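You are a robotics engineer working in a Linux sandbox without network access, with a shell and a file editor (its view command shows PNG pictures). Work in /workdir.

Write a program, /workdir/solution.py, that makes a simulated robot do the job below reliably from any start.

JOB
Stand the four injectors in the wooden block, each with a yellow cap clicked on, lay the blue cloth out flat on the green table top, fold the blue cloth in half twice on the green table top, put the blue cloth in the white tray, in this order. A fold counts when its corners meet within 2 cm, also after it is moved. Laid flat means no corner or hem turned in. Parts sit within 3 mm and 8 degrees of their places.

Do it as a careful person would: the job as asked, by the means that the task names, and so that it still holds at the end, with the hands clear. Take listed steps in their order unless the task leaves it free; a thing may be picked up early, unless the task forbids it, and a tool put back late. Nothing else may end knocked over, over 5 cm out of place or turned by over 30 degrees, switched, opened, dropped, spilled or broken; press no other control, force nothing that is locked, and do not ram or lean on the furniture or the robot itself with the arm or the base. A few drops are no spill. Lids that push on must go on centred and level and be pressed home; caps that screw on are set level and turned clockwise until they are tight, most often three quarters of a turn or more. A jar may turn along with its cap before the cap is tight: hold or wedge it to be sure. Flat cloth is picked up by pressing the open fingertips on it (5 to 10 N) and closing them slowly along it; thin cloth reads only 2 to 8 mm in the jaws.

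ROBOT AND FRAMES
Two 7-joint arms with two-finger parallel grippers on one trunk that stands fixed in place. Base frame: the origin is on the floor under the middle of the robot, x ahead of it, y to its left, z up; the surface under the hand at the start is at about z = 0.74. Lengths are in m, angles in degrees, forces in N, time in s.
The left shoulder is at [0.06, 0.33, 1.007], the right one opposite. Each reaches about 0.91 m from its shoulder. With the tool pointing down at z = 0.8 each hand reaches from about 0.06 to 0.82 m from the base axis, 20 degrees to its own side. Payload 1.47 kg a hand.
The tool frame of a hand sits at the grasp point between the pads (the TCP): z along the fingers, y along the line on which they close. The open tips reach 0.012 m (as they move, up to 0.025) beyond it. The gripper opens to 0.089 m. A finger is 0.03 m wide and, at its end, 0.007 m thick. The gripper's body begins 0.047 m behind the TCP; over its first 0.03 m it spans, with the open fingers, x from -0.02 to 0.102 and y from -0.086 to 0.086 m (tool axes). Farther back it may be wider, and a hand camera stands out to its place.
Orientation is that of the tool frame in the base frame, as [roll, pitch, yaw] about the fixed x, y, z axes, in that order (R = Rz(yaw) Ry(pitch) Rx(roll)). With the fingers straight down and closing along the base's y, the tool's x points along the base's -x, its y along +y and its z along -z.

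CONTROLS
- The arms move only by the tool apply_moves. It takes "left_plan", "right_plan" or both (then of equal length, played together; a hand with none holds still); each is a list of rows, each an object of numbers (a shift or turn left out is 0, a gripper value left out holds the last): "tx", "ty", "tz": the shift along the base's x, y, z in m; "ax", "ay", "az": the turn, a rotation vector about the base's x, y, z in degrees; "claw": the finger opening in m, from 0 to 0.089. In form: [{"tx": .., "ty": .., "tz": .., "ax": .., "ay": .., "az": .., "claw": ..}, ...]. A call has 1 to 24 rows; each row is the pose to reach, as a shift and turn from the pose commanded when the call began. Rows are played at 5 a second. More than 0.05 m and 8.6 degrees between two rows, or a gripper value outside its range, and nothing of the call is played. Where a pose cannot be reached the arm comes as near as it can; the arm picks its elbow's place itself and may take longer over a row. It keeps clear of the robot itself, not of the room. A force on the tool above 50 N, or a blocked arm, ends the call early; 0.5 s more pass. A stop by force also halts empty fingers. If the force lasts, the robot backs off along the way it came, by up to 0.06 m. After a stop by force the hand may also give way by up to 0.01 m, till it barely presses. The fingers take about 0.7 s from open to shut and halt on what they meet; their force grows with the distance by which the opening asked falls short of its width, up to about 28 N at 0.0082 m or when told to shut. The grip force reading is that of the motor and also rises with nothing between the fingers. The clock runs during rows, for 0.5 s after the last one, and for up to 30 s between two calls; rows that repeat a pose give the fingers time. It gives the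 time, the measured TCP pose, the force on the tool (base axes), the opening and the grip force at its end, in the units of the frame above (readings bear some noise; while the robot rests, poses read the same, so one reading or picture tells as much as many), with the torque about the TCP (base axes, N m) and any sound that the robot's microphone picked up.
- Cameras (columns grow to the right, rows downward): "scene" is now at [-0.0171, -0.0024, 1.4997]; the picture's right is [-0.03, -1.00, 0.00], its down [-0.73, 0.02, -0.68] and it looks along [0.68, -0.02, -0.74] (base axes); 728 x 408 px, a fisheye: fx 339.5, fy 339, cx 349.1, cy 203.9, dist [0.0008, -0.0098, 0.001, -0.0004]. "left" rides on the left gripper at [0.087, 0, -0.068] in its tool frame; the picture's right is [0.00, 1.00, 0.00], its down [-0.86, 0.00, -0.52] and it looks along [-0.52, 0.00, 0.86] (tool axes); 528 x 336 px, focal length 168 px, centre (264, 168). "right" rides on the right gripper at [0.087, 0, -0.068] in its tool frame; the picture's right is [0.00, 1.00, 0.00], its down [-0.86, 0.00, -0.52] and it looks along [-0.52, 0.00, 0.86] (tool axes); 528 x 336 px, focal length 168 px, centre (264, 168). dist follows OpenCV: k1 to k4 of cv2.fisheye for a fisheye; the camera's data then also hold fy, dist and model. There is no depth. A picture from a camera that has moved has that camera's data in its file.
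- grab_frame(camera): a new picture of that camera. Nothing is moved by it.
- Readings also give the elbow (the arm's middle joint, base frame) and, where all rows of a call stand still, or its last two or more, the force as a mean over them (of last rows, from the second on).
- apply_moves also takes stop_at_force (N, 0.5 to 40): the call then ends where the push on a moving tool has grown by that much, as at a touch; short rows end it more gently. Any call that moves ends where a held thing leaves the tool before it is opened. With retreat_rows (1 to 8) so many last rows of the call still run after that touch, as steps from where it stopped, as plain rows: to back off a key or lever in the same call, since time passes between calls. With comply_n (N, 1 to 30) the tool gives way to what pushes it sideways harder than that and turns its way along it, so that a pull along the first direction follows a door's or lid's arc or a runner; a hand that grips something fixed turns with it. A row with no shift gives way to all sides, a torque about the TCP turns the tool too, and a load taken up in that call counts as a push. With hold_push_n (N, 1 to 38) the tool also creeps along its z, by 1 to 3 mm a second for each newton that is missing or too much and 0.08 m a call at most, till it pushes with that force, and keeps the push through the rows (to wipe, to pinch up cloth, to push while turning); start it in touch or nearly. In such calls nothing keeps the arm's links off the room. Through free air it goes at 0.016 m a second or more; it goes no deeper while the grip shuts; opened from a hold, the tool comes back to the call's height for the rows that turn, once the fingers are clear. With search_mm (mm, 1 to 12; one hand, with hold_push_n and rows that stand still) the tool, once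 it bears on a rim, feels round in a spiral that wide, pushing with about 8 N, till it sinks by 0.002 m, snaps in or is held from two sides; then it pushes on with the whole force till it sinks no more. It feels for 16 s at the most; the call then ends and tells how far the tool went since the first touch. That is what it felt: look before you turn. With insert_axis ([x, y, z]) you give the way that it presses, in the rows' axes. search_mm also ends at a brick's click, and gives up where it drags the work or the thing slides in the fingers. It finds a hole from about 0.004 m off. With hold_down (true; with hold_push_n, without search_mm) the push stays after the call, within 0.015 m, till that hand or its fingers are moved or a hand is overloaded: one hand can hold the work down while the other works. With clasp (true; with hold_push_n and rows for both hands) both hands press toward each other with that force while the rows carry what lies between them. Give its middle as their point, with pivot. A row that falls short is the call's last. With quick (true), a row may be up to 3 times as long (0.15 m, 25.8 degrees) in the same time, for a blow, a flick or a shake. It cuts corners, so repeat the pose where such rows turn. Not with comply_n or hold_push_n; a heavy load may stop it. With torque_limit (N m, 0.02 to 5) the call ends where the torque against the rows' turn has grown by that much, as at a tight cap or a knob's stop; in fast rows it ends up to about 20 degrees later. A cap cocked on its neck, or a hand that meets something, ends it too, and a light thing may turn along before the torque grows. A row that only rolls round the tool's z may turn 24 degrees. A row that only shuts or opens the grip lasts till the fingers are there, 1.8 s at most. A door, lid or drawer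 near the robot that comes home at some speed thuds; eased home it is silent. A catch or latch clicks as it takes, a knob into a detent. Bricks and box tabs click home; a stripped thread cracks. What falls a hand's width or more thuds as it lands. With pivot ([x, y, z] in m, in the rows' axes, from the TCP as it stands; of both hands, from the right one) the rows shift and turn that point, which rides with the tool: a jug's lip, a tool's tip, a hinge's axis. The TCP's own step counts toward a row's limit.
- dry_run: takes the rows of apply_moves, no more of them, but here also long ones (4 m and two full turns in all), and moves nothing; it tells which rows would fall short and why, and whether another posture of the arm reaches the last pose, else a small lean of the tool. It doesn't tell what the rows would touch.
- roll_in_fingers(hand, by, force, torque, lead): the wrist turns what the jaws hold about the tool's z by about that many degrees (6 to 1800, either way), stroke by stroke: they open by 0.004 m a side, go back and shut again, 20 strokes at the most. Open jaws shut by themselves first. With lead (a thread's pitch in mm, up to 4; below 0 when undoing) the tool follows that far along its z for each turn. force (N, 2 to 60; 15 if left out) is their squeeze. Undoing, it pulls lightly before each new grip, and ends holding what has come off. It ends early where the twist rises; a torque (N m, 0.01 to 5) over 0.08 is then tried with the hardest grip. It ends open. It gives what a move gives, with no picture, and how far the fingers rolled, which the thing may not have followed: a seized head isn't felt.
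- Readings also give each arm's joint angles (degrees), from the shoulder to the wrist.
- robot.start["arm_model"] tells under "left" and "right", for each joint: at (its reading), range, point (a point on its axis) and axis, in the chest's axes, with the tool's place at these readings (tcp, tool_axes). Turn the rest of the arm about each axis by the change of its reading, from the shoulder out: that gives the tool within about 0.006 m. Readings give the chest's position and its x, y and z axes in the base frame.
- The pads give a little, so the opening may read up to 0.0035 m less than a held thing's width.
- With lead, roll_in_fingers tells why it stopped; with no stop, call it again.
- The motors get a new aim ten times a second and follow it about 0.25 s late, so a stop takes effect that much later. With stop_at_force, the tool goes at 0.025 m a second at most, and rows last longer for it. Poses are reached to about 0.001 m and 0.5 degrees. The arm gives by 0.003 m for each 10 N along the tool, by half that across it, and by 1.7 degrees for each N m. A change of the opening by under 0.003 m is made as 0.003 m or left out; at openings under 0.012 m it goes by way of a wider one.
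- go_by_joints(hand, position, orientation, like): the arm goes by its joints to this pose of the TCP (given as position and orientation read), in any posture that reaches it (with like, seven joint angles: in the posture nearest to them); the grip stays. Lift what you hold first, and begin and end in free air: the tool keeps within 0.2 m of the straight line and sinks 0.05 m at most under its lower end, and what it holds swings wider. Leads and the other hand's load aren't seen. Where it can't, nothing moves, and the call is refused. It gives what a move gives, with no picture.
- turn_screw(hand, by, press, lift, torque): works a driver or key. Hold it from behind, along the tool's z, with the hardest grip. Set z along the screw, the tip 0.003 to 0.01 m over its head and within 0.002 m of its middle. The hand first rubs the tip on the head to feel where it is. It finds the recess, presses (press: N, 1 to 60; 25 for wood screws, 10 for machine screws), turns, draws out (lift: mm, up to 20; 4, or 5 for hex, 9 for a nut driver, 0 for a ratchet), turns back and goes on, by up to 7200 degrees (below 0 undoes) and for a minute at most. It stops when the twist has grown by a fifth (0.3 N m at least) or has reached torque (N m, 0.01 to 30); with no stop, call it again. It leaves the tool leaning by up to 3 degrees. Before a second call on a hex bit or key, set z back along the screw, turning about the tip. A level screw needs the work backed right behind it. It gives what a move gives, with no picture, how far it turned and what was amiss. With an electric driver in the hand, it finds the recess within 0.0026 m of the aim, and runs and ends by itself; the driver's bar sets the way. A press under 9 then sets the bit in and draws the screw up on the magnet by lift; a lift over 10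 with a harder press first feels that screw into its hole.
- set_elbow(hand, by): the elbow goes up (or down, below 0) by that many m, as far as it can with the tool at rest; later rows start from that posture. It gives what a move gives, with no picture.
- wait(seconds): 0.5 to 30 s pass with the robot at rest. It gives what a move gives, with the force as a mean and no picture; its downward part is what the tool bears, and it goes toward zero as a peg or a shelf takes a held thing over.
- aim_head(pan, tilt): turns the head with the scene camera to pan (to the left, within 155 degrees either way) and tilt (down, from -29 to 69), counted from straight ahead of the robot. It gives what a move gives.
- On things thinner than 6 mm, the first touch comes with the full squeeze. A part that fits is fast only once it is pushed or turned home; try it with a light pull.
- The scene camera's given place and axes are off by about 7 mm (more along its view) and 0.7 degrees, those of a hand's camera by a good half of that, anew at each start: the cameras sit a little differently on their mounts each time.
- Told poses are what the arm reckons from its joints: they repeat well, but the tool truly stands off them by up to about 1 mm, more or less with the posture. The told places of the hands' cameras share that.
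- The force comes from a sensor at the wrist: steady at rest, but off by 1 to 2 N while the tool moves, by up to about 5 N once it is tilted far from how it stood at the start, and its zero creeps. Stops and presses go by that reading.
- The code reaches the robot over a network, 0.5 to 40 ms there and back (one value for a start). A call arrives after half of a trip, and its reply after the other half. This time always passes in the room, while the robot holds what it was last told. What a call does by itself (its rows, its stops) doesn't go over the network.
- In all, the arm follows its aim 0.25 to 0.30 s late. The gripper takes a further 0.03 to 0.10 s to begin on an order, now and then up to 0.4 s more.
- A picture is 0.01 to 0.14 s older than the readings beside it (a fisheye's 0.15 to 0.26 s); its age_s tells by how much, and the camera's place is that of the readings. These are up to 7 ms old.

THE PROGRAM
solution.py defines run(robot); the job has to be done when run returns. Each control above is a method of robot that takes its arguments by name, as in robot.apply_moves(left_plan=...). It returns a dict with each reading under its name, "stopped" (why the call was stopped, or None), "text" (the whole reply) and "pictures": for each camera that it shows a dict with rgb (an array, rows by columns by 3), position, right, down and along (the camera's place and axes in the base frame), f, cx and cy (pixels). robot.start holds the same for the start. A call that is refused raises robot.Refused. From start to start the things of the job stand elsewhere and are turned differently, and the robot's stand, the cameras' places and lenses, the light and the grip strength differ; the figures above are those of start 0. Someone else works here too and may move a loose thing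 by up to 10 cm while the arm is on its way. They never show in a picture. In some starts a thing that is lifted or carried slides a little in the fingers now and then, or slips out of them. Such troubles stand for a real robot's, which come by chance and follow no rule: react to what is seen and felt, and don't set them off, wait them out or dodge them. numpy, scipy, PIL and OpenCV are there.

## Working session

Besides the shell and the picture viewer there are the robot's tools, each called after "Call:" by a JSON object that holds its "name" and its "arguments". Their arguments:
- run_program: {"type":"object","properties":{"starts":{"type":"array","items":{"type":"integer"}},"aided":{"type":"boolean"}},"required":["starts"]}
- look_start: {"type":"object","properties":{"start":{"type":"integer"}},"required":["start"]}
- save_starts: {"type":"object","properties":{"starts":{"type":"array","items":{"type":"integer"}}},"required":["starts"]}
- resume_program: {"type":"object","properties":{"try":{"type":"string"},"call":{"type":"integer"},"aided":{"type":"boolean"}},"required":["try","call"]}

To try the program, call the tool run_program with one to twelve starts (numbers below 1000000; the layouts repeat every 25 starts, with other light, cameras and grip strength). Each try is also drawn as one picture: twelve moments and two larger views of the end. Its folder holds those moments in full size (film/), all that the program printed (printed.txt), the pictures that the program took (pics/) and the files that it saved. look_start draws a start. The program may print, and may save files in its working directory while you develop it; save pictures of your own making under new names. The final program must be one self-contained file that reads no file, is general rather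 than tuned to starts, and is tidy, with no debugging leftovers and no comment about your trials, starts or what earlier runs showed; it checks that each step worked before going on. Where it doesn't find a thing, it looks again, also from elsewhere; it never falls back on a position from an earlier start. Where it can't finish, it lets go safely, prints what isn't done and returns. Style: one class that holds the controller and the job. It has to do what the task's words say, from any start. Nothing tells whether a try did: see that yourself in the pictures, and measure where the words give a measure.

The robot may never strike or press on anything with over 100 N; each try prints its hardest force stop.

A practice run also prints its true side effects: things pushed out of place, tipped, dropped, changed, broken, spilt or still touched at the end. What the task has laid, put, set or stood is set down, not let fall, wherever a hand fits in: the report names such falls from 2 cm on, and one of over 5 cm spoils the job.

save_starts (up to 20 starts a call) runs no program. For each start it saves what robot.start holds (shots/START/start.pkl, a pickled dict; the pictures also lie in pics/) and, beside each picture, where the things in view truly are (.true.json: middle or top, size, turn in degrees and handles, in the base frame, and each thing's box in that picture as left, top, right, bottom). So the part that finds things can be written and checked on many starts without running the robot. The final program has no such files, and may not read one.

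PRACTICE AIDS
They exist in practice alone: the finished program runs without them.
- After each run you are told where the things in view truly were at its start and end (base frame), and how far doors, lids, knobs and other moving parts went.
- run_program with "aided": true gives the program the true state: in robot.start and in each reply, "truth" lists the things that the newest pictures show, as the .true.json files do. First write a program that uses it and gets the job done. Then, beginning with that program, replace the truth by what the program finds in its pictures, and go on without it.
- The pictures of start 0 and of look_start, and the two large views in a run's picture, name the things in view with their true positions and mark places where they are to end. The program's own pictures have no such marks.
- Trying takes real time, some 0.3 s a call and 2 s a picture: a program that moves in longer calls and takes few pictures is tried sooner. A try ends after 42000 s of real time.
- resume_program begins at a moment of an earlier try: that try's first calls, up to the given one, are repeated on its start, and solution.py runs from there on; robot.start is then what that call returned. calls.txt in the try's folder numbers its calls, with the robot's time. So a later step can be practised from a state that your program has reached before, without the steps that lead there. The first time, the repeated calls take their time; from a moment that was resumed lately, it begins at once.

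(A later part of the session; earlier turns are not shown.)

```bash
cd /workdir && cat dev/00_head.py dev/10_motion.py
```

```text
"""Stand four capped injectors in the block, then spread, fold and put away the blue cloth."""
from functools import lru_cache
from itertools import combinations, permutations, product
from types import SimpleNamespace as Record

import cv2
import numpy as np
from scipy import ndimage
from scipy.optimize import least_squares, minimize
from scipy.spatial.transform import Rotation

STEPS = ("stand the injectors in the block with their caps clicked on", "lay the blue cloth out flat",
         "fold it in half twice", "put it in the white tray")
HANDS = ("left", "right")
OTHER = {"left": "right", "right": "left"}
SIDE = {"left": 1.0, "right": -1.0}
UP = np.array([0.0, 0.0, 1.0])
DOWN = np.diag([1.0, -1.0, -1.0])
OPEN = 0.089
TIP = 0.025
CLOTH = 0.31
ROOMY, TIGHT = 0.0028, 0.001
CAMERA_AT = np.array([0.087, 0.0, -0.068])
CAMERA_AXES = np.array([[0.0, 1.0, 0.0], [-0.8557, 0.0, -0.5175], [-0.5175, 0.0, 0.8557]]).T
TABLE_COLOUR = np.array([86, 110, 90], np.float32)


class Trouble(Exception):
    """A step could not be done."""


# ---------------------------------------------------------------------- geometry

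def unit(v):
    v = np.asarray(v, float)
    return v / max(np.linalg.norm(v), 1e-12)


def apart(a, b):
    """The level distance between two places."""
    return float(np.hypot(a[0] - b[0], a[1] - b[1]))


def heading(degrees):
    return np.array([np.cos(np.radians(degrees)), np.sin(np.radians(degrees)), 0.0])


def bearing(v):
    return float(np.degrees(np.arctan2(v[1], v[0])))


def wrap(degrees, period=360.0):
    return (degrees + period / 2) % period - period / 2


def at(xy, z):
    return np.array([xy[0], xy[1], z], float)


def spin(vector):
    """The rotation matrix of a rotation vector in radians."""
    return cv2.Rodrigues(np.asarray(vector, float))[0]


def attitude(yaw, pitch=0.0, roll=0.0):
    """Tool axes, counted from fingers down and camera ahead; a pitch below 0 points the fingers ahead."""
    return Rotation.from_euler("ZYX", [yaw, pitch, roll], degrees=True).as_matrix() @ DOWN


def trailing(yaw, roll, slant=0.0):
    """Tool axes rolled to let a cloth trail from the fingers, which slant toward the camera within the cloth's plane."""
    return Rotation.from_euler("ZXY", [yaw, roll, -slant], degrees=True).as_matrix() @ DOWN


def tip_reach(opening):
    """How far the fingertips stand beyond the TCP at this opening."""
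    return -0.030 + np.sqrt(0.055 ** 2 - (opening / 2 - 0.009) ** 2)


def arm_chain(model, joints):
    """The tool's place and axes in the chest's frame, the Jacobian and the joints' places, at these joint angles."""
    turn, shift, points, axes = np.eye(3), np.zeros(3), [], []
    for point, axis, change in zip(model.point, model.axis, np.radians(joints - model.at)):
        points.append(turn @ point + shift)
        axes.append(turn @ axis)
        turn = turn @ spin(axis * change)
        shift = points[-1] - turn @ point
    place = turn @ model.tcp + shift
    return place, turn @ model.tool_axes.T, np.hstack([np.cross(axes, place - points), axes]).T, points


def strain(joints):
    """0 for a posture at ease, 1 and more near a joint's end, full stretch or the straight wrist."""
    if joints is None:
        return np.inf
    return max(0.0, (-joints[1] - 30) / 35, (joints[3] - 130) / 30, (75 - joints[3]) / 35,
               (abs(joints[4]) - 60) / 60, (50 - joints[5]) / 30, (joints[5] - 125) / 30,
               (abs(joints[6]) - 125) / 40)


def within_reach(joints, elbow=58):
    return joints is not None and elbow < joints[3] < 164


class Job:
    """The controller of the two arms, and the job that they do."""

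    def __init__(self, robot):
        self.robot = robot
        self.state = robot.start
        self.models = {hand: Record(**{key: np.array(value, float) for key, value in robot.start["arm_model"][hand].items()})
                       for hand in HANDS}
        self.chest = np.array(robot.start["chest position"], float)
        self.mounts = {hand: np.zeros(6) for hand in HANDS}
        self.gains = {hand: np.ones(3, np.float32) for hand in HANDS}
        self.scene = Record(table=0.74, boxes={}, things=[], heaps=[], edges=None, area=None)
        self.heard = ""
        self.least_room = ROOMY
        self.failed = []
        self.doubted = []
        self.tipped = []
        self.slid = {}
        self.clicked = set()
        self.spot = None
        self.taken = None
        self.facing = {}
        self.steps_done = 0

    # ------------------------------------------------------------------ readings

    def call(self, name, **arguments):
        reply = getattr(self.robot, name)(**arguments)
        if "left_position" in reply:
            self.state = reply
        self.heard += "".join(line for line in reply["text"].splitlines() if line.startswith("heard"))
        return reply

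    def position(self, hand):
        return np.array(self.state[hand + "_position"], float)

    def axes(self, hand):
        return Rotation.from_euler("xyz", self.state[hand + "_orientation"], degrees=True).as_matrix()

    def joints(self, hand):
        return np.array(self.state[hand + "_joint angles"], float)

    def width(self, hand):
        return self.state[hand + "_gripper_width"]

    def force(self, hand):
        return np.array(self.state[hand + "_force"], float)

    # ------------------------------------------------------------------ postures

    def azimuth(self, hand, place):
        """The direction from the hand's shoulder to a place."""
        return bearing(np.asarray(place) - self.chest - self.models[hand].point[0])

    def posture(self, hand, place, axes, near=None):
        """The joint angles of the plain elbow-up posture for a pose, or None; near is a posture to go on from."""
        if near is None:
            swing = self.azimuth(hand, place - 0.2 * axes[:, 2])
            twist = wrap(bearing(axes[:, 0] + np.cross(axes[:, 1], -UP)) - swing)
            joints = np.array([-SIDE[hand] * swing, 0.0, 0.0, 110.0, 0.0, 70.0, SIDE[hand] * twist])
        else:
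            joints = np.array(near, float)
        moving = [0, 1, 3, 4, 5, 6]
        for _ in range(30):
            reached, turned, jacobian, _ = arm_chain(self.models[hand], joints)
            miss = np.r_[place - self.chest - reached, cv2.Rodrigues(axes @ turned.T)[0][:, 0]]
            if np.abs(miss).max() < 0.001:
                if near is None:
                    joints[6] = wrap(joints[6])
                return joints
            part = jacobian[:, moving]
            change = np.degrees(np.linalg.solve(part.T @ part + 1e-4 * np.eye(6), part.T @ miss))
            joints[moving] += change * min(1.0, 20.0 / np.abs(change).max())
        return None

    def path_strain(self, hand, poses):
        """The worst strain of the arm along a path of poses."""
        joints, worst = None, 0.0
        for place, axes in self.between(poses, 0.06, 20.0):
            joints = self.posture(hand, place, axes, joints)
            if joints is not None and place is poses[0][0] and apart(place, self.position(hand)) < 0.002:
                joints[6] = self.joints(hand)[6] + wrap(joints[6] - self.joints(hand)[6])
            worst = max(worst, strain(joints))
            if worst > 2:
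                break
        return worst

    def leaning(self, hand, place, axes, beyond=0.0, elbow=58):
        """The pose with the TCP, or a point beyond it, at a place, leaning out or in only as much as the reach demands."""
        across = heading(self.azimuth(hand, place) - 90)
        for lean in range(0, 76, 4) if apart(place, self.chest + self.models[hand].point[0]) > 0.4 else range(0, -62, -4):
            turned = spin(across * np.radians(lean)) @ axes
            if within_reach(self.posture(hand, place - beyond * turned[:, 2], turned), elbow):
                break
        return place - beyond * turned[:, 2], turned

    # ------------------------------------------------------------------ moving

    @staticmethod
    def steps(start, end, step, turn):
        angle = Rotation.from_matrix(end[1] @ start[1].T).magnitude()
        return max(int(np.ceil(max(np.linalg.norm(end[0] - start[0]) / step, np.degrees(angle) / turn) - 1e-6)), 1)

    @staticmethod
    def leg(start, end, count):
        vector = Rotation.from_matrix(end[1] @ start[1].T).as_rotvec()
        return [(start[0] + (end[0] - start[0]) * part, spin(vector * part) @ start[1])
                for part in np.arange(1, count + 1) / count]

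    def between(self, poses, step, turn):
        """The poses along a path, no farther apart than a step and a turn."""
        return poses[:1] + [pose for start, end in zip(poses, poses[1:])
                            for pose in self.leg(start, end, self.steps(start, end, step, turn))]

    def pose(self, hand):
        return self.position(hand), self.axes(hand)

    def follow(self, paths, step=0.04, claws=None, **options):
        """Lead the hands together through their waypoints, each a pose or a place; tell whether they got there."""
        while True:
            ends, tracks = {hand: self.pose(hand) for hand in paths}, {hand: [] for hand in paths}
            for points in zip(*paths.values()):
                starts = ends
                ends = {hand: (np.asarray(point[0], float), point[1]) if isinstance(point, tuple)
                        else (np.asarray(point, float), starts[hand][1]) for hand, point in zip(paths, points)}
                count = max(self.steps(starts[hand], ends[hand], step, 7.5) for hand in paths)
                for hand in paths:
                    tracks[hand] += self.leg(starts[hand], ends[hand], count)
            plans = {}
            for hand, track in tracks.items():
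                place, axes = self.pose(hand)
                rows = [dict(zip(("tx", "ty", "tz", "ax", "ay", "az"), map(float, np.r_[
                    goal - place, Rotation.from_matrix(turned @ axes.T).as_rotvec(degrees=True)]))) for goal, turned in track[:22]]
                if claws and hand in claws:
                    rows = [dict(row, claw=float(claws[hand])) for row in rows]
                plans[hand + "_plan"] = rows + rows[-1:] * (2 if len(track) <= 22 else 0)
            if self.call("apply_moves", **plans, **options)["stopped"]:
                return False
            missed = max(np.linalg.norm(self.position(hand) - track[:22][-1][0]) for hand, track in tracks.items())
            paths = {hand: track[22:] for hand, track in tracks.items()}
            if missed > 0.04 or not any(paths.values()):
                return missed < 0.005

    def move(self, hand, place, axes=None, claw=None, **options):
        goal = (place, self.axes(hand) if axes is None else axes)
        return self.follow({hand: [goal]}, claws=None if claw is None else {hand: claw}, **options)

    def shift(self, hand, by, **options):
        return self.move(hand, self.position(hand) + by, **options)

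    def grip(self, hands, opening):
        hands = [hands] if isinstance(hands, str) else hands
        self.call("apply_moves", **{hand + "_plan": [{"claw": float(opening)}] for hand in hands})

    def swing(self, hand, place, axes):
        """Go by the joints, through free air, to a pose in the plain posture; tell whether the arm could."""
        joints = self.posture(hand, np.asarray(place, float), axes)
        try:
            if joints is not None:
                self.call("go_by_joints", hand=hand, position=[float(v) for v in place], like=[float(v) for v in joints],
                          orientation=[float(v) for v in Rotation.from_matrix(axes).as_euler("xyz", degrees=True)])
        except self.robot.Refused:
            if DEBUG: print('  swing refused')
            return False
        return joints is not None

    def raise_elbow(self, hand):
        """The elbow sags outward as the arm works, which costs reach; put it back on top."""
        if abs(np.prod(np.sin(np.radians(self.joints(hand)[1:3])))) > 0.35:
            self.call("set_elbow", hand=hand, by=0.3)

    def route(self, room, body, poses, low):
        """A path raised to pass over all that lies below it: on one level, or low, with the lie of the land."""
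        steps = self.between(poses, 0.012, 7.0)
        places, heights = np.array([place for place, _ in steps]), np.zeros(len(steps))
        ends = places[[0, -1], 2]
        points = placed(body, [(at(place, 0), axes) for place, axes in steps])
        for level in np.arange(ends.min() + 0.25, ends.min() - 0.001, -0.01):
            unknown = heights == 0
            if unknown.any():
                heights[unknown] = np.where(clearance(room, points[unknown] + UP * level) < 0.012, level + 0.01, 0)
        heights = ndimage.maximum_filter1d(np.maximum(heights, ends.min()), 3)
        if not low:
            return [(at(place, max(place[2], heights.max())), axes) for place, axes in poses]
        heights[[0, -1]] = np.maximum(heights[[0, -1]], ends)
        order = np.arange(len(steps))
        heights = (heights - 0.012 * np.abs(order[:, None] - order)).max(axis=1)
        return [(at(place, height), axes) for (place, axes), height in zip(steps, heights)]

    def travel(self, hand, goal, opening=None, held=None):
        """Take a hand to a pose by a way that is clear and easy on the arm; what it holds goes low and slowly."""
        start, room = self.pose(hand), obstacles(self.scene, *([held.thing] if held else []))
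        widths = np.linspace(self.width(hand), self.width(hand) if opening is None else opening, 3)
        body = np.vstack([gripper_points(width) for width in set(widths.round(3))] + ([held.skin] if held else []))
        middle, options = (start[0] + goal[0]) / 2, []
        for twist in (None, 0, 60, -60, 110, -110):
            midway = [] if twist is None else [self.leaning(hand, middle, attitude(self.azimuth(hand, middle) + twist))]
            way = self.route(room, body, [start, *midway, goal], held)
            options.append((self.path_strain(hand, [start, *way, goal]), way))
            if options[-1][0] < 1.05:
                break
        worst, way = min(options, key=lambda option: option[0])
        tight = clearance(room, placed(body, [start, goal])) < 0.012
        if tight[0]:
            self.move(hand, *way[0], step=0.015, stop_at_force=4.5 if held else 15)
            if held and self.state["stopped"]:
                if DEBUG: print('  caught', self.state["stopped"], self.force(hand))
                self.move(hand, *start, step=0.015)
                return False
        self.raise_elbow(hand)
        high = max(goal[0][2], self.scene.table + 0.24)
        if worst > 0.2 + max(1.4, *(strain(self.posture(hand, *end)) for end in (start, goal))):
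            self.move(hand, *self.leaning(hand, at(start[0], max(start[0][2], high)), start[1]))
            if not self.swing(hand, *self.leaning(hand, at(goal[0], high), goal[1])):
                return False
            way = way[-1:]
        way = way if held else [pose for pose in way for _ in range(2)]
        arrived = self.follow({hand: way + ([] if tight[1] else [goal])}, step=0.018 if held else 0.04,
                              claws=None if opening is None else {hand: opening})
        self.raise_elbow(hand)
        return self.move(hand, *goal, step=0.015, stop_at_force=8) if arrived and tight[1] else arrived
```

```bash
cd /workdir && cat dev/02_pictures.py dev/03_shapes.py dev/05_planning.py
```

```text
# ---------------------------------------------------------------------- pictures

@lru_cache(maxsize=None)
def gripper_mask():
    """The pixels of a hand's picture that its own open gripper leaves free."""
    mask = np.ones((336, 528), np.uint8)
    outline = np.array([(0, 336), (0, 300), (85, 285), (128, 232), (168, 197), (198, 197), (206, 232), (180, 275)])
    cv2.fillPoly(mask, [np.vstack([outline, (outline * [-1, 1] + [528, 0])[::-1]]).astype(np.int32)], 0)
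    return mask > 0


def make_view(picture, error, gain=1.0):
    """A picture with its camera's place and axes corrected by the error of the mount."""
    told = np.array([picture["right"], picture["down"], picture["along"]], float).T
    rgb = np.minimum(np.asarray(picture["rgb"], np.float32) * gain, 255 * np.min(gain))
    return Record(picture=picture, rgb=rgb, free=gripper_mask(),
                  place=np.asarray(picture["position"], float) + told @ error[:3], axes=told @ spin(error[3:]),
                  f=picture["f"], centre=np.array([picture["cx"], picture["cy"]]) - 0.5)


def project(view, points):
    local = (np.asarray(points) - view.place) @ view.axes
    return view.centre + view.f * local[..., :2] / np.maximum(local[..., 2:], 1e-3)


def rays(view, pixels):
    flat = (np.asarray(pixels, float) - view.centre) / view.f
    return np.concatenate([flat, np.ones_like(flat[..., :1])], axis=-1) @ view.axes.T


def on_level(view, pixels, z):
    """Where the rays through these pixels meet the level z."""
    ray = rays(view, pixels)
    return view.place + ray * (z - view.place[2]) / np.minimum(ray[..., 2:], -1e-3)


def sample(image, pixels):
    """An image's values at these pixels, 0 outside it."""
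    grid = np.asarray(pixels, np.float32)
    flat = grid if grid.ndim == 3 else grid.reshape(1, -1, 2)
    values = cv2.remap(image.astype(np.float32, copy=False), flat, None, cv2.INTER_LINEAR)
    return values.reshape(grid.shape[:-1] + image.shape[2:])


def level_grid(middle, half, step):
    """Places on the level of a middle point; rows run along x, columns along y."""
    along_x, along_y = (np.arange(-round(h / step), round(h / step) + 1) * step for h in np.broadcast_to(half, 2))
    return np.asarray(middle, float) + np.stack(np.meshgrid(along_x, along_y, [0.0], indexing="ij"), axis=-1)[:, :, 0]


def from_above(view, grid):
    """The colours that a view shows at the places of a grid, and which of these it sees."""
    pixels = project(view, grid)
    return sample(view.rgb, pixels), sample(view.free, pixels) > 0.99


def tints(rgb):
    """Red against green and blue against green, both free of brightness."""
    logs = np.log(rgb + 6.0)
    return logs[..., 0] - logs[..., 1], logs[..., 2] - logs[..., 1]


def is_green(rgb):
    red, blue = tints(rgb)
    return (red < -0.12) & (blue < -0.06) & (rgb[..., 1] > 25)


def table_matches(views, middle):
    """Pixel pairs that show the same spot of the table's pattern in two views."""
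    grid = level_grid(middle, 0.17, 0.001)
    maps = []
    for view in views:
        rgb, seen = from_above(view, grid)
        pattern = np.dstack([tints(rgb)[0], np.log(rgb.sum(axis=-1) + 18.0)])
        pattern = cv2.GaussianBlur(pattern, (0, 0), 1.2) - cv2.GaussianBlur(pattern, (0, 0), 7.0)
        plain = cv2.blur(is_green(rgb).astype(np.float32), (41, 41)) > 0.45
        near = np.linalg.norm(grid - view.place, axis=-1) < 0.34
        maps.append((pattern, ndimage.minimum_filter(seen, 51, mode="constant") & plain & near))
    matches = []
    for a, b in combinations(range(len(views)), 2):
        usable = maps[a][1] & maps[b][1]
        usable[:36] = usable[-36:] = usable[:, :36] = usable[:, -36:] = False
        spots = cv2.goodFeaturesToTrack(maps[a][0][..., 0].copy(), 40, 0.02, 16, mask=usable.astype(np.uint8), blockSize=15)
        for column, row in [] if spots is None else spots[:, 0].astype(int):
            patch = maps[a][0][row - 17:row + 18, column - 17:column + 18]
            score = cv2.matchTemplate(maps[b][0][row - 35:row + 36, column - 35:column + 36], patch, cv2.TM_CCOEFF_NORMED)
            i, k = np.unravel_index(np.argmax(score), score.shape)
            if score[i, k] > 0.7 and 0 < i < 36 and 0 < k < 36:
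                fine = [(s[0] - s[2]) / (2 * (s[0] - 2 * s[1] + s[2]) - 1e-9) for s in (score[i - 1:i + 2, k], score[i, k - 1:k + 2])]
                moved = grid[row, column] + at(np.add(fine, [i - 18, k - 18]) * 0.001, 0)
                matches.append((a, b, *project(views[a], grid[row, column]), *project(views[b], moved)))
    return np.array(matches).reshape(-1, 6)


def mount_error(pictures, middle):
    """The camera's shift and turn on its mount that make its views of the table agree, and how well they do."""
    error = np.zeros(6)
    for _ in range(2):
        views = [make_view(picture, error) for picture in pictures]
        matches = table_matches(views, middle)
        if len(matches) < 25:
            return error, np.inf

        def misfit(trial):
            ends = np.zeros((2, len(matches), 3))
            for index, (picture, shift) in enumerate(zip(pictures, trial[6:].reshape(-1, 3))):
                view = make_view(dict(picture, rgb=0, position=picture["position"] + shift), trial[:6])
                for end in range(2):
                    own = matches[:, end] == index
                    ends[end, own] = on_level(view, matches[own, 2 + 2 * end:4 + 2 * end], middle[2])
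            gaps = (ends[0] - ends[1])[:, :2].ravel() / 0.0005
            return np.r_[gaps / (1 + gaps ** 2) ** 0.25, trial / spreads]

        spreads = np.repeat([0.004, 0.006, 0.0004], [3, 3, 3 * len(pictures)])
        fit = least_squares(misfit, np.r_[error, np.zeros(3 * len(pictures))], x_scale=spreads)
        error = fit.x[:6]
    return error, float(np.median(np.abs(fit.fun)) * 0.0005)


# ---------------------------------------------------------------------- shapes

# Round things as stacked cylinders (from, to, radius) along an axis that points up when they stand.
PROFILES = {"injector": np.array([(-45, -30, 3.5), (-30, -1.5, 9.5), (-1.5, 29, 12), (29, 35, 8), (35, 45, 6)]) / 1000,
            "cap": np.array([(-7, 7, 8.5)]) / 1000}
SIZES = {"block": (0.054, 0.184, 0.050), "rack": (0.0365, 0.182, 0.048), "board": (0.270, 0.200, 0.012),
         "tray": (0.235, 0.235, 0.022), "basket": (0.264, 0.290, 0.045)}
RACK_ON_BOARD = 0.090
HOLES = np.array([0.069, 0.023, -0.023, -0.069])
HOLE_RADIUS = 0.010


def make_box(top, yaw, size):
    """An upright box, given by the middle of its top."""
    half = np.asarray(size, float) / 2
    return Record(top=np.asarray(top, float), yaw=yaw, half=half, place=top - half * UP, turn=spin(UP * np.radians(yaw)))


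def make_thing(kind, place, axis, seat=("loose", 0)):
    return Record(kind=kind, place=np.asarray(place, float), axis=unit(axis), seat=seat,
                  misfit=9.0, seen=False, sound=False, sure=0.0, cost=0.0, examined=False)


def holes_of(box):
    return box.top + np.outer(HOLES, box.turn[:, 1])


def rack_parts(rack):
    """The two plates of the rack as one slab, and its two end walls."""
    depth, length, height = 2 * rack.half
    return [make_box(rack.top, rack.yaw, (depth, length, 0.024))] + [
        make_box(rack.top + rack.turn[:, 1] * side * (length / 2 - 0.002), rack.yaw, (depth, 0.004, height)) for side in (1, -1)]


def tray_walls(tray):
    return [make_box(tray.top + heading(tray.yaw + turn) * (tray.half[0] - 0.004), tray.yaw + turn, (0.008, *2 * tray.half[1:]))
            for turn in range(0, 360, 90)]


def box_distance(box, points):
    x, y, z = np.moveaxis(np.abs((points - box.place) @ box.turn) - box.half, -1, 0)
    return np.sqrt(x.clip(0) ** 2 + y.clip(0) ** 2 + z.clip(0) ** 2) + np.minimum(np.maximum(np.maximum(x, y), z), 0)


def thing_distance(thing, points):
    offset = points - thing.place
    along = offset @ thing.axis
    across = np.sqrt(np.maximum(offset ** 2 @ np.ones(3) - along ** 2, 0))
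    nearest = np.inf
    for low, high, radius in PROFILES[thing.kind]:
        ends, side = np.maximum(low - along, along - high), across - radius
        nearest = np.minimum(nearest, np.sqrt(ends.clip(0) ** 2 + side.clip(0) ** 2) + np.minimum(np.maximum(ends, side), 0))
    return nearest


def depth_below(kind, rise):
    """How far a thing reaches below its middle when its axis has this upward part."""
    low, high, radius = PROFILES[kind].T
    rise = np.asarray(rise, float)[..., None]
    return (np.maximum(-low * rise, -high * rise) + radius * np.sqrt(np.maximum(1 - rise ** 2, 0))).max(axis=-1)


def frame_of(axis):
    """Axes whose third is the given one and whose first is level."""
    level = unit(np.cross(UP, axis)) if abs(axis[2]) < 0.999 else unit(np.cross([0.0, 1.0, 0.0], axis))
    return np.column_stack([level, np.cross(axis, level), axis])


def skin_of(thing):
    """Points on the surface of a thing."""
    ring = np.array([heading(angle) for angle in range(0, 360, 45)])
    local = [ring * radius + UP * along for low, high, radius in PROFILES[thing.kind] for along in np.linspace(low, high, 3)]
    return thing.place + np.vstack(local) @ frame_of(thing.axis).T


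def entry_depth(box, origin, directions):
    """How far rays run before they enter a box; infinite for those that miss it."""
    start, slope = (origin - box.place) @ box.turn, directions @ box.turn + 1e-9
    one, two = (-box.half - start) / slope, (box.half - start) / slope
    enter, leave = np.minimum(one, two).max(axis=-1), np.maximum(one, two).min(axis=-1)
    return np.where((enter < leave) & (enter > 0), enter, np.inf)


def outline_distance(thing, origin, directions):
    """How far rays of unit length pass outside a thing (below 0: through it)."""
    offset = thing.place - origin
    miss = directions * (directions @ offset)[:, None] - offset
    facing = directions @ thing.axis
    sine = np.sqrt(np.maximum(1 - facing ** 2, 1e-6))
    along = miss @ thing.axis / sine
    across = np.sqrt(np.maximum((miss ** 2).sum(axis=1) - along ** 2, 0))
    angles = np.radians([0, 12, 28, 48, 69, 90])[:, None]
    girth = np.sqrt((np.cos(angles) * facing) ** 2 + np.sin(angles) ** 2)
    nearest = np.inf
    for low, high, radius in PROFILES[thing.kind]:
        past = np.maximum(low * sine - along, along - high * sine)
        nearest = np.minimum(nearest, (past * np.cos(angles) + across * np.sin(angles) - radius * girth).max(axis=0))
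    return nearest


# ---------------------------------------------------------------------- room for the hand

def lattice(xs, ys, zs):
    return np.array(list(product(xs, ys, zs)), float)


@lru_cache(maxsize=None)
def gripper_points(opening):
    """Points on the fingers, body, camera and wrist of a hand, in tool axes."""
    profile = [(0, 7, 15), (4, 7, 15), (8, 7, 15), (13, 12, 15), (21, 12, 15), (29, 12, 15), (38, 13, 15),
               (45, 17, 14), (52, 26, 10), (58, 35, 9), (65, 45, 9), (80, 38, 9)]
    fingers = [(part * wide, side * (opening / 2 + out), tip_reach(opening) - back)
               for back, thick, wide in np.array(profile) / 1000 for side in (1, -1) for out in (0, thick)
               for part in (-1, -0.5, 0, 0.5, 1)]
    ring = np.array([heading(angle) for angle in range(0, 360, 18)])
    square = ring / np.abs(ring).max(axis=1, keepdims=True)
    return np.vstack([fingers, lattice(np.linspace(-0.024, 0.026, 5), np.linspace(-0.051, 0.051, 9), [-0.047]),
                      *[square * [wide, 0.052, 0] - UP * back for wide, back in ((0.029, 0.065), (0.032, 0.085), (0.037, 0.12))],
                      *[ring * wide - UP * back for wide, back in ((0.05, 0.16), (0.05, 0.21), (0.065, 0.26), (0.065, 0.31))],
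                      lattice([-0.06, -0.045], [-0.02, 0, 0.02], [-0.072, -0.093, -0.115]),
                      lattice([0.068, 0.083, 0.098], np.linspace(-0.022, 0.022, 4), [-0.058, -0.09]),
                      lattice([0.112], [-0.022, 0, 0.022], [-0.08])])


def obstacles(scene, *left_out):
    """What a hand must keep clear of: each with its distance function and its bounds."""
    boxes = {name: box for name, box in scene.boxes.items() if not any(box is other for other in left_out)}
    solid = [box for name, box in boxes.items() if name not in ("rack", "board", "tray")] + scene.heaps
    solid += tray_walls(boxes["tray"]) if "tray" in boxes else []
    solid += rack_parts(boxes["rack"]) if "rack" in boxes else []
    if "board" in boxes:
        solid.append(make_box(boxes["board"].top - UP * 0.001, boxes["board"].yaw, SIZES["board"]))
    if "basket" in boxes:
        basket = boxes["basket"]
        solid += [make_box(basket.top + UP * high, basket.yaw, 2 * basket.half + [-2 * inset, -2 * inset, high])
                  for high, inset in ((0.045, 0.035), (0.11, 0.08))]
    things = [thing for thing in scene.things if not any(thing is other for other in left_out)]
    parts = [(box_distance, box, np.abs(box.turn) @ box.half) for box in solid]
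    parts += [(thing_distance, thing, np.abs(thing.axis) * PROFILES[thing.kind].max() + 0.012) for thing in things]
    return Record(floor=scene.table - 0.001, parts=parts,
                  ceiling=max((shape.place[2] + bounds[2] for _, shape, bounds in parts), default=scene.table))


def clearance(room, points):
    """The least distance of each set of points from all obstacles, up to 0.02 m."""
    flat = points.reshape(-1, 3)
    least = np.minimum(flat[:, 2] - room.floor, 0.02)
    low_down = np.flatnonzero(flat[:, 2] < room.ceiling + 0.02)
    x, y, z = np.ascontiguousarray(flat[low_down].T)
    for distance, shape, bounds in room.parts:
        near = low_down[(z < shape.place[2] + bounds[2] + 0.02) & (np.abs(x - shape.place[0]) < bounds[0] + 0.02)
                        & (np.abs(y - shape.place[1]) < bounds[1] + 0.02)]
        if len(near):
            least[near] = np.minimum(least[near], distance(shape, flat[near]))
    return least.reshape(points.shape[:-1]).min(axis=-1)


def placed(points, poses):
    return np.array([place + points @ axes.T for place, axes in poses])


def hold_attitudes():
    """Tool axes in a thing's frame, by turn about its axis: closing across it at each lean, then along it both ways."""
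    across = [spin(np.radians([0, lean, 0])) @ DOWN for lean in range(-180, 180, 10)]
    along = [spin(np.radians([0, 94, 0])) @ spin(UP * np.radians(quarter)) for quarter in (90, -90)]
    return np.array([[spin(UP * np.radians(turn)) @ axes for axes in across + along] for turn in range(0, 360, 15)])


def holds(kind):
    """Ways to have a thing between the pads: across or endwise, where along it, how far aside, how deep, how wide."""
    asides = (0, 0.005, -0.005, 0.01, -0.01)
    if kind == "cap":
        spots = [(endwise, 0.0, aside, 0.014 if endwise else 0.017, 0.3 * endwise + abs(aside) * 25) for endwise in (0, 1) for aside in asides]
        spots += [(0, 0.0, side * aside, 0.017, cost) for side in (1, -1) for aside, cost in ((0.012, 1.2), (0.0135, 2.0))]
        ways = product(spots, ((0.004, 0), (0.002, 0.1), (0.0005, 0.3)), ((0.012, 0), (0.006, 0.3)))
    else:
        across = [(0, along, 0, wide, cost) for along, wide, cost in
                  ((0.019, 0.025, 0), (0.012, 0.025, 0.05), (0.026, 0.025, 0.4), (0, 0.025, 0.3), (-0.02, 0.019, 0.5),
                   (0.033, 0.025, 1.5), (-0.029, 0.019, 1.5), (0.038, 0.025, 2.5), (-0.036, 0.019, 2.5))]
        ways = [*product(across, ((0.009, 0), (0.006, 0.15), (0.003, 0.5)), ((0.014, 0), (0.007, 0.3))),
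                *product([(1, 0.0075, aside, 0.075, 0.9 + abs(aside) * 40) for aside in asides], [(-0.001, 0)], [(0.012, 0)])]
    return [Record(endwise=endwise, along=along, local=np.array([aside, 0, tip_reach(wide) - depth]), width=wide,
                   opening=round(wide + spare, 4), cost=one + two + three)
            for (endwise, along, aside, wide, one), (depth, two), (spare, three) in ways]


def hold_pose(thing, axes, hold):
    return thing.place + thing.axis * hold.along - axes @ hold.local, axes


def hold_costs(room, thing, axes, ways, least, shifts):
    """What each way of holding costs for want of room, with the hand there, on its way out and at further shifts."""
    endwise, slanted = abs(axes[:, 1] @ thing.axis) > 0.5, abs(axes[:, 2] @ thing.axis) > 0.3
    free = np.array([hold.endwise == endwise and not (slanted and hold.along < -0.01) for hold in ways]) * 0.02
    turned = {opening: gripper_points(opening) @ axes.T for opening in {hold.opening for hold in ways}}
    bodies = np.array([hold_pose(thing, axes, hold)[0] + turned[hold.opening] for hold in ways])
    backs = [UP * rise - axes[:, 2] * back for back, rise in ((0, 0), (0.008, 0), (0.02, 0), (0.04, 0), (0.04, 0.015), (0.04, 0.03))]
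    for shift in (*backs, *shifts):
        open_ways = free > least
        if open_ways.any():
            free[open_ways] = np.minimum(free[open_ways], clearance(room, bodies[open_ways] + shift))
    return np.where(free > least, 1 - np.minimum(free / 0.005, 1), np.inf)


def exit_shifts(slide):
    """The shifts along a slide and the rise that follows it."""
    return np.vstack([np.outer((0.35, 0.7, 1), slide), slide + np.outer(np.arange(0.01, 0.055, 0.01), UP)])


def exits(scene, thing, least):
    """The slides, shortest first, after which a thing can rise without catching under the rack; where room is tight, the best there is."""
    if thing.kind == "injector" and thing.axis[2] > 0.95:
        return [UP * 0.05]
    rack, room, skin = scene.boxes["rack"], obstacles(scene, *scene.things), skin_of(thing)
    away = rack.turn[:, 0] * np.sign((thing.place - rack.top) @ rack.turn[:, 0])
    along = [thing.axis * np.sign(thing.axis @ away + 1e-9)] if thing.kind == "injector" else []
    slides = [UP * 0.02] + [way * length + UP * rise for length in (0.02, 0.035, 0.05, 0.07) for way in (away, *along) for rise in (0.006, 0.0016)]
    gaps = [clearance(room, skin + exit_shifts(slide)[:, None]).min() for slide in slides]
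    needed = min(clearance(room, skin) - 0.001, -0.001, max(gaps) if least < ROOMY else 0)
    return [slide for slide, gap in zip(slides, gaps) if gap >= needed]


def attitude_costs(axes, azimuth):
    """A first guess at how awkward tool axes are: tilted, rolled or twisted far from the arm's direction."""
    tilt = np.degrees(np.arccos(np.clip(-axes[..., 2, 2], -1, 1)))
    ahead = axes[..., 0] + np.cross(axes[..., 1], -UP)
    twist = np.abs(wrap(np.degrees(np.arctan2(ahead[..., 1], ahead[..., 0])) - azimuth))
    cost = 0.5 * (tilt / 45) ** 2 + 1.5 * np.abs(axes[..., 2, 1]) + twist / 900 + np.maximum(twist - 115, 0) / 60
    return np.where((tilt < 63) & (twist < 165), cost, np.inf)
```

```bash
cd /workdir && cat dev/04_finding.py
```

```text
# ---------------------------------------------------------------------- finding things

def ramp(value, low, high):
    return np.clip((value - low) / (high - low), 0, 1)


def enclosed(mask):
    return (ndimage.binary_fill_holes(mask) & ~mask).astype(np.float32)


def read_colours(view):
    """Give a view a map for each colour that tells things apart."""
    red, blue = tints(cv2.GaussianBlur(view.rgb, (0, 0), 0.6))
    view.light = view.rgb.mean(axis=-1)
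    grey = np.exp(-(red ** 2 + blue ** 2) / 0.15 ** 2)
    yellow = ramp(-blue - red, 0.25, 0.45) * ramp(-blue, 0.3, 0.42) * ramp(red, -0.16, -0.06) * ramp(view.light, 10, 20)
    view.maps = {"injector": ramp(grey, 0.15, 0.6) * (1 - ramp(-red - blue, 0.09, 0.2) * ramp(-red, -0.02, 0.04)),
                 "cap": np.maximum(cv2.morphologyEx(yellow, cv2.MORPH_CLOSE, np.ones((3, 3))), enclosed(yellow > 0.5)),
                 "steel": ramp(grey, 0.15, 0.6) * ramp(view.light, 55, 85),
                 "wood": np.exp(-((red - 0.3) ** 2 + (blue + 0.37) ** 2) / 0.17 ** 2) * ramp(view.light, 35, 60),
                 "blue": ramp(blue, 0.08, 0.2) * ramp(-red, 0.05, 0.15),
                 "cloth": ramp(blue, -0.05, 0.3) * ramp(-red, 0.03, 0.12),
                 "gaudy": np.maximum(yellow, ramp(red, 0.6, 0.9)),
                 "green": is_green(view.rgb).astype(np.float32)}
    return view


def evidence(views, colour, places):
    """How much of a colour the views show at these places, and how many of them see each."""
    total = count = 0.0
    for view in views:
        pixels = project(view, places)
        seen = sample(view.free, pixels)
        total, count = total + seen * sample(view.maps[colour], pixels), count + seen
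    return total / np.maximum(count, 0.5), count


def box_pattern(name, places):
    """Weights for the colour at places on the level of a box's top, in the box's axes."""
    half = np.array(SIZES[name][:2]) / 2
    beyond = (np.abs(places[..., :2]) - half).max(axis=-1)
    parts = [((beyond < 0) & (beyond > (-0.012 if name == "basket" else -1)), 1.0), ((beyond > 0) & (beyond < 0.012), -0.6)]
    if name in ("block", "rack"):
        hole = np.hypot(places[..., :1], places[..., 1:2] - HOLES).min(axis=-1) < HOLE_RADIUS
        parts = [(parts[0][0] & ~hole, 1.0), parts[1], (hole, -0.6 if name == "block" else -0.1)]
    return sum(mask * weight / mask.sum() for mask, weight in parts).astype(np.float32)


def fit_edges(views, name, box):
    """The box moved till the outline of its top lies on edges of the pictures, and how clear these edges are."""
    run = np.linspace(-0.85, 0.85, 24)
    sides = [(normal, np.roll(normal, 1)) for normal in np.array([(1, 0), (-1, 0), (0, 1), (0, -1)], float)]
    points = [at((normal + part * along) * box.half[:2], 0) for normal, along in sides for part in run]
    normals = [at(normal, 0) for normal, _ in sides for _ in run]
    if name in ("block", "rack"):
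        for hole, angle in product(HOLES, range(0, 360, 30)):
            points.append([0, hole, 0] + heading(angle) * HOLE_RADIUS)
            normals.append(heading(angle))
    points, normals = np.array(points), np.array(normals)

    def moved(change):
        return make_box(box.top + at(change, 0) * 0.001, box.yaw + change[2] * 0.5, 2 * box.half)

    def dullness(change, reach):
        trial = moved(change)
        pairs = trial.top + np.stack([points + normals * reach, points - normals * reach]) @ trial.turn.T
        total = count = 0.0
        for view in views:
            pixels = project(view, pairs)
            (outer, inner), seen = sample(view.rgb, pixels), sample(view.free, pixels).min(axis=0)
            contrast = np.linalg.norm(outer - inner, axis=1) / (np.linalg.norm(outer + inner, axis=1) + 40)
            total, count = total + seen @ np.sqrt(contrast), count + seen.sum()
        return -total / max(count, len(points) / 2)

    change = np.zeros(3)
    for reach, stride in ((0.003, 2.5), (0.001, 0.8)):
        simplex = change + np.vstack([np.zeros(3), np.eye(3) * stride])
        fit = minimize(dullness, change, args=(reach,), method="Nelder-Mead",
                       options={"initial_simplex": simplex, "xatol": 0.05, "fatol": 1e-3})
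        change = fit.x
    return moved(change), -fit.fun + np.mean([dullness(change + off, 0.001) for off in ([5, 5, 0], [-5, -5, 0])])


def find_box(views, name, middle, reach, turns=range(-90, 90, 4)):
    """The box of this name whose top lies on the level of the middle and within reach of it, with its scores."""
    colour = {"block": "wood", "rack": "steel", "tray": "steel", "basket": "blue"}[name]
    step = 0.002 if name in ("block", "rack") else 0.004
    radius = np.hypot(*SIZES[name][:2]) / 2 + 0.015
    grid, patch = level_grid(middle, np.add(reach, radius), step), level_grid(np.zeros(3), radius, step)
    shown, best = evidence(views, colour, grid)[0].astype(np.float32), (-np.inf, None)
    for yaw in turns:
        score = cv2.matchTemplate(shown, box_pattern(name, patch @ spin(UP * np.radians(yaw))), cv2.TM_CCORR)
        if score.max() > best[0]:
            row, column = np.add(np.unravel_index(np.argmax(score), score.shape), len(patch) // 2)
            best = (float(score.max()), make_box(grid[row, column], yaw, SIZES[name]))
    box, clearness = fit_edges(views, name, best[1])
    box.match, box.clearness = best[0], clearness
    return box


def table_edges(views, middle):
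    """The lines (normal and offset) that bound the green top in front and on the right."""
    grid = level_grid(middle, (0.55, 0.9), 0.004)
    green = ndimage.binary_opening(evidence(views, "green", grid)[0] > 0.45, iterations=2)
    labels, count = ndimage.label(green)
    if count == 0:
        raise Trouble("the green table top is not in view")
    largest = green & (np.bincount(labels[green])[labels] > 150)
    corners = cv2.boxPoints(cv2.minAreaRect(grid[largest][:, :2].astype(np.float32))).astype(float)
    normals = np.array([unit(a + b - 2 * corners.mean(axis=0)) for a, b in zip(corners, np.roll(corners, 1, axis=0))])
    return np.column_stack([normals, (normals * corners).sum(axis=1)])[normals.sum(axis=1) < 0]


def sharpened(edge, views, near):
    """An edge of the table, moved to where close views show it beside a place."""
    normal, offsets = at(edge, 0), np.arange(-0.04, 0.04, 0.001)
    line = near + normal * inside_by(edge[None], near) + np.outer(np.arange(-0.1, 0.1, 0.004), np.cross(UP, normal))
    green = evidence(views, "green", line[:, None] + np.outer(offsets, normal))[0].mean(axis=0)
    return edge + [0, 0, offsets[np.argmin(ndimage.gaussian_filter1d(green, 2, order=1))]]


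def inside_by(edges, places):
    """How far places lie inside the table's edges."""
    return (edges[:, 2] - np.asarray(places)[..., :2] @ edges[:, :2].T).min(axis=-1)


def prepare(view, scene):
    """Work out for each pixel how far it can see, and whether an injector would stand out there."""
    directions = rays(view, np.dstack(np.indices(view.free.shape)[::-1]))
    view.directions = directions / np.linalg.norm(directions, axis=-1, keepdims=True)
    depths = {name: entry_depth(make_box(box.top + UP * 0.001, box.yaw, 2 * box.half + 0.003), view.place, view.directions)
              for name, box in scene.boxes.items() if name != "board"}
    rack = scene.boxes["rack"]
    solid = [entry_depth(box, view.place, view.directions) for box in (scene.boxes["board"], *rack_parts(rack))]
    view.depth = np.minimum.reduce([depths["block"], depths["basket"], *solid]).clip(0, 9).astype(np.float32)
    ground = view.place + directions * (scene.table - view.place[2]) / np.minimum(directions[..., 2:], -1e-3)
    plain = np.isinf(depths["rack"]) & np.isinf(depths["tray"]) & (inside_by(scene.edges, ground) > 0.008)
    view.telling = {"injector": view.free & plain, "cap": view.free.copy()}


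def window(view, thing, margin):
    """The rows and columns of the pixels that pass near a thing, and how far outside it they pass."""
    pixels = project(view, skin_of(thing))
    spare = margin * view.f / max((thing.place - view.place) @ view.axes[:, 2], 0.05) + 1
    low = np.clip(pixels.min(axis=0) - spare, 0, view.free.shape[::-1]).astype(int)
    high = np.clip(pixels.max(axis=0) + spare + 1, 0, view.free.shape[::-1]).astype(int)
    rows, columns = np.mgrid[low[1]:high[1], low[0]:high[0]].reshape(2, -1)
    outside = outline_distance(thing, view.place, view.directions[rows, columns])
    return rows[outside < margin], columns[outside < margin], outside[outside < margin]


def claim(views, thing):
    """Take the pixels of a known thing out of the search for others."""
    for view in views:
        rows, columns, _ = window(view, thing, 0.002)
        for kind, telling in view.telling.items():
            telling[rows, columns] &= (view.maps[kind][rows, columns] > 0.5) & (kind != thing.kind)


def fit_outline(views, thing, vary, count):
    """The thing, changed by vary, whose outline agrees best with its colour in the views."""
    patches = []
    for view in views:
        rows, columns, _ = window(view, thing, 0.007)
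        distance = np.linalg.norm(thing.place - view.place)
        use = view.telling[thing.kind][rows, columns] & (view.depth[rows, columns] > distance - 0.008)
        if use.sum() > 10:
            patches.append((view.place, view.directions[rows[use], columns[use]], 0.45 * distance / view.f,
                            view.maps[thing.kind][rows[use], columns[use]]))
    if not patches:
        return make_thing(thing.kind, thing.place, thing.axis)
    shown = np.concatenate([patch[3] for patch in patches])

    def drawn(change):
        trial = vary(thing, change)
        return np.concatenate([0.5 - 0.5 * np.tanh(outline_distance(trial, origin, directions) / (2 * blur))
                               for origin, directions, blur, _ in patches])

    fit = least_squares(lambda change: np.r_[drawn(change - 10) - shown, 0.05 * (change - 10)], np.full(count, 10.0),
                        diff_step=0.02, ftol=1e-3, xtol=1e-3, max_nfev=15)
    model = drawn(fit.x - 10)
    fitted = vary(thing, fit.x - 10)
    fitted.misfit = ((model - shown) ** 2).sum() / max(model.sum(), 1.0)
    fitted.seen = model.sum() > 60
    fitted.sound = fitted.seen and model @ shown > 0.75 * (model @ model) and fitted.misfit < 0.42
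    return fitted


def freely(thing, change):
    frame = frame_of(thing.axis)
    return make_thing(thing.kind, thing.place + change[:3] * 0.001, thing.axis + frame[:, :2] @ change[3:] * 0.03)


def on_its_level(thing, change):
    return make_thing(thing.kind, thing.place + at(change, 0) * 0.001, spin(UP * change[2] * 0.1) @ thing.axis)


def best_guess(views, scene, origin, direction):
    """The injector on a ray that agrees best with the views."""
    axes = np.array([heading(turn) * np.cos(rise) + UP * np.sin(rise) for rise in np.radians([-30, -15, -3, 8, 22, 37, 52, 66, 79, 90])
                     for turn in np.linspace(0, 360, max(int(40 * np.cos(rise)), 1), endpoint=False)])
    spots = origin + np.outer((scene.table + np.arange(0.012, 0.125, 0.006) - origin[2]) / direction[2], direction)
    places = spots[:, None, None] - np.arange(-0.02, 0.031, 0.008)[:, None, None] * axes
    axes = np.broadcast_to(axes, places.shape).reshape(-1, 3)
    places = places.reshape(-1, 3)
    height = places[:, 2] - depth_below("injector", axes[:, 2]) - scene.table
    perched = (axes[:, 2] > 0.85) & (box_distance(scene.boxes["block"], places - 0.04 * axes) < 0.003)
    keep = (height > -0.005) & ((height < 0.018) | perched)
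    places, axes = places[keep], axes[keep]
    marks = np.array([(along, 0, 1) for along in (-41, -33, 33, 41)] + [(along, side, 1) for along in (-24, -12, 0, 12, 24) for side in (-6, 6)]
                     + [(along, side, -0.5) for along in (-36, -18, 0, 18, 36) for side in (-17, 17)] + [(-53, 0, -1), (53, 0, -1)])
    total = np.zeros(len(places))
    for view in views:
        sight = places - view.place
        distance = np.linalg.norm(sight, axis=1, keepdims=True)
        across = np.cross(axes, sight / distance)
        sine = np.linalg.norm(across, axis=1, keepdims=True) + 1e-6
        pixels = project(view, places[:, None] + 0.001 * (marks[:, :1] * axes[:, None] + marks[:, 1:2] * (across / sine)[:, None]))
        told = sample(view.telling["injector"], pixels) * (sample(view.depth, pixels) > distance - 0.012)
        grey, steel = sample(view.maps["injector"], pixels), sample(view.maps["steel"], pixels)
        told[:, -2:] *= sine > 0.4
        total += (told * np.where(marks[:, 2] > 0, 2 * grey - 1, marks[:, 2] * grey)).sum(axis=1)
        total += ((told * (2 * steel - grey))[:, 4:14] @ np.sign(marks[4:14, 0])) * 0.3 * sine[:, 0]
    best = np.argmax(total)
    return make_thing("injector", places[best], axes[best])


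def supports(scene, place):
    """The levels on which a thing at this place may rest."""
    board = scene.boxes["board"]
    beyond = (np.abs((place - board.top) @ board.turn) - board.half)[:2].max()
    return [level for level, fits in ((scene.table, beyond > -0.004), (board.top[2], beyond < 0.004)) if fits]


def sheen(views, injector):
    """How much brighter an injector's steel body looks than its dark nut; below 0 it is fitted end for end."""
    points, total, count = injector.place + np.outer([0.007, 0.014, 0.021, -0.009, -0.016, -0.023], injector.axis), 0.0, 0.05
    for view in views:
        pixels = project(view, points)
        seen = sample(view.free, pixels) * (sample(view.depth, pixels) > np.linalg.norm(points - view.place, axis=1) - 0.005)
        total, count = total + seen * np.log((sample(cv2.blur(view.light, (5, 5)), pixels) + 10) / 120), count + seen
    return total[:3].sum() / count[:3].sum() - total[3:].sum() / count[3:].sum()


def fit_injector(views, scene, guess):
    """The injector near a guess, either way round; one that lies flat is held to the level on which it lies."""
    rough = fit_outline(views, guess, freely, 5)
    fits = [fit_outline(views, make_thing("injector", rough.place, axis), freely, 5) for axis in (rough.axis, -rough.axis) if axis[2] > -0.8]
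    found = min(fits, key=lambda fit: fit.misfit - 0.1 * sheen(views, fit))
    gaps = found.place[2] - depth_below("injector", found.axis[2]) - np.array(supports(scene, found.place))
    propped = min(box_distance(box, skin_of(found)).min() for box in scene.boxes.values()) < 0.01
    unreal = gaps.max() < -0.005 or gaps.min() > 0.005 and not propped
    if unreal or abs(found.axis[2]) < 0.17:
        eye = min((view.place for view in views), key=lambda place: np.linalg.norm(place - found.place))
        starts = [eye + (found.place - eye) * (level + 0.0124 - eye[2]) / (found.place[2] - eye[2]) for level in supports(scene, found.place)]
        flat = min((fit_outline(views, make_thing("injector", start, found.axis * [1, 1, 0]), on_its_level, 3) for start in starts),
                   key=lambda fit: fit.misfit)
        if unreal or flat.misfit < 1.25 * found.misfit + 0.03:
            found = flat
    shine = evidence(views, "steel", found.place + np.outer([0.004, 0.012, 0.02, 0.028], found.axis))[0].max()
    found.sound = found.sound and shine > 0.3 and inside_by(scene.edges, found.place) > 0
    return found


def fit_cap(views, scene, spots):
    """The cap near one of these spots, standing, upside down or on its side."""
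    fits = [fit_outline(views, make_thing("cap", at(spot, level + depth_below("cap", axis[2])), axis), on_its_level, 3)
            for spot, level in spots for axis in (UP, heading(0), heading(60), heading(120))]
    cap = min(fits, key=lambda fit: fit.misfit)
    frame = frame_of(cap.axis)[:, :2].T
    ring = np.array([heading(angle)[:2] for angle in range(0, 360, 45)]) @ frame
    shade = {}
    for end in (1, -1):
        face, votes = cap.place + end * 0.007 * cap.axis, [(0.0, 0.02)]
        for view in views:
            sight = view.place - face
            facing, (bore, rim) = end * unit(sight) @ cap.axis, project(view, face + np.stack([ring * 0.003, ring * 0.0072]))
            if facing > 0.25 and sample(view.free, bore).min() > 0.9 and sample(view.depth, bore).min() > np.linalg.norm(sight):
                darker = 1 - sample(view.light, bore).mean() / max(np.median(sample(view.light, rim)), 1.0)
                votes.append((darker - 0.15, facing ** 2 * (0.15 / np.linalg.norm(sight)) ** 2))
        shade[end] = np.dot(*np.transpose(votes))
    cap.sure = abs(shade[1] - shade[-1])
    if shade[1] > shade[-1]:
        cap.axis = -cap.axis
    return cap


def find_loose(views, scene, kind, wanted):
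    """Things of a kind that lie or stand about, found by explaining the thickest patches of their colour."""
    found, spent = [], [np.zeros(view.free.shape, np.uint8) for view in views]
    for _ in range(wanted + 8):
        seeds = []
        for view, used in zip(views, spent):
            reach = (scene.table + 0.015 - view.place[2]) / np.minimum(view.directions[..., 2], -1e-3)
            ground = view.place + view.directions * reach[..., None]
            open_ground = (np.abs(ground[..., :2] - scene.area[0]) < scene.area[1]).all(axis=-1) & (view.depth > reach - 0.06)
            patch = (cv2.blur(view.maps[kind], (3, 3)) > 0.5) & view.telling[kind] & open_ground & (used == 0)
            thickness = cv2.distanceTransform(patch.astype(np.uint8), cv2.DIST_L2, 3) * reach.clip(0, 0.4) / view.f
            seeds.append((thickness.max(), np.unravel_index(np.argmax(thickness), thickness.shape)))
        index = int(np.argmax([seed[0] for seed in seeds]))
        view, (thickness, (row, column)) = views[index], seeds[index]
        if len(found) == wanted or thickness < (0.005 if kind == "injector" else 0.003):
            break
        cv2.circle(spent[index], (int(column), int(row)), 12, 1, -1)
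        if kind == "injector":
            thing = fit_injector(views, scene, best_guess(views, scene, view.place, view.directions[row, column]))
        else:
            spots = [(on_level(view, [column, row], level + 0.008), level) for level in (scene.table, scene.boxes["board"].top[2])]
            spots = [(spot, level) for spot, level in spots if level in supports(scene, spot)] or spots
            thing = fit_cap(views, scene, spots)
        if DEBUG > 1: print('   try', kind, thing.place, thing.axis, 'mis %.2f' % thing.misfit, thing.sound, index, row, column)
        if thing.sound and (np.abs(thing.place[:2] - scene.area[0]) < scene.area[1]).all():
            found.append(thing)
            claim(views, thing)
    return found


def clutter(views, hole):
    """How uneven the top looks round a hole in the views that see it best: an injector in it always hides some."""
    ring = np.array([heading(angle) * radius for angle in range(0, 360, 15) for radius in (0.0125, 0.015)])
    spreads = []
    for view in views:
        pixels = project(view, hole + ring)
        if sample(view.free, pixels).min() > 0.9 and unit(view.place - hole)[2] < 0.99:
            colours = np.log(sample(view.rgb, pixels) + 10)
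            spreads.append(np.quantile(np.linalg.norm(colours - np.median(colours, axis=0), axis=1), 0.85))
    return float(np.mean(sorted(spreads)[:2])) if spreads else np.inf
```

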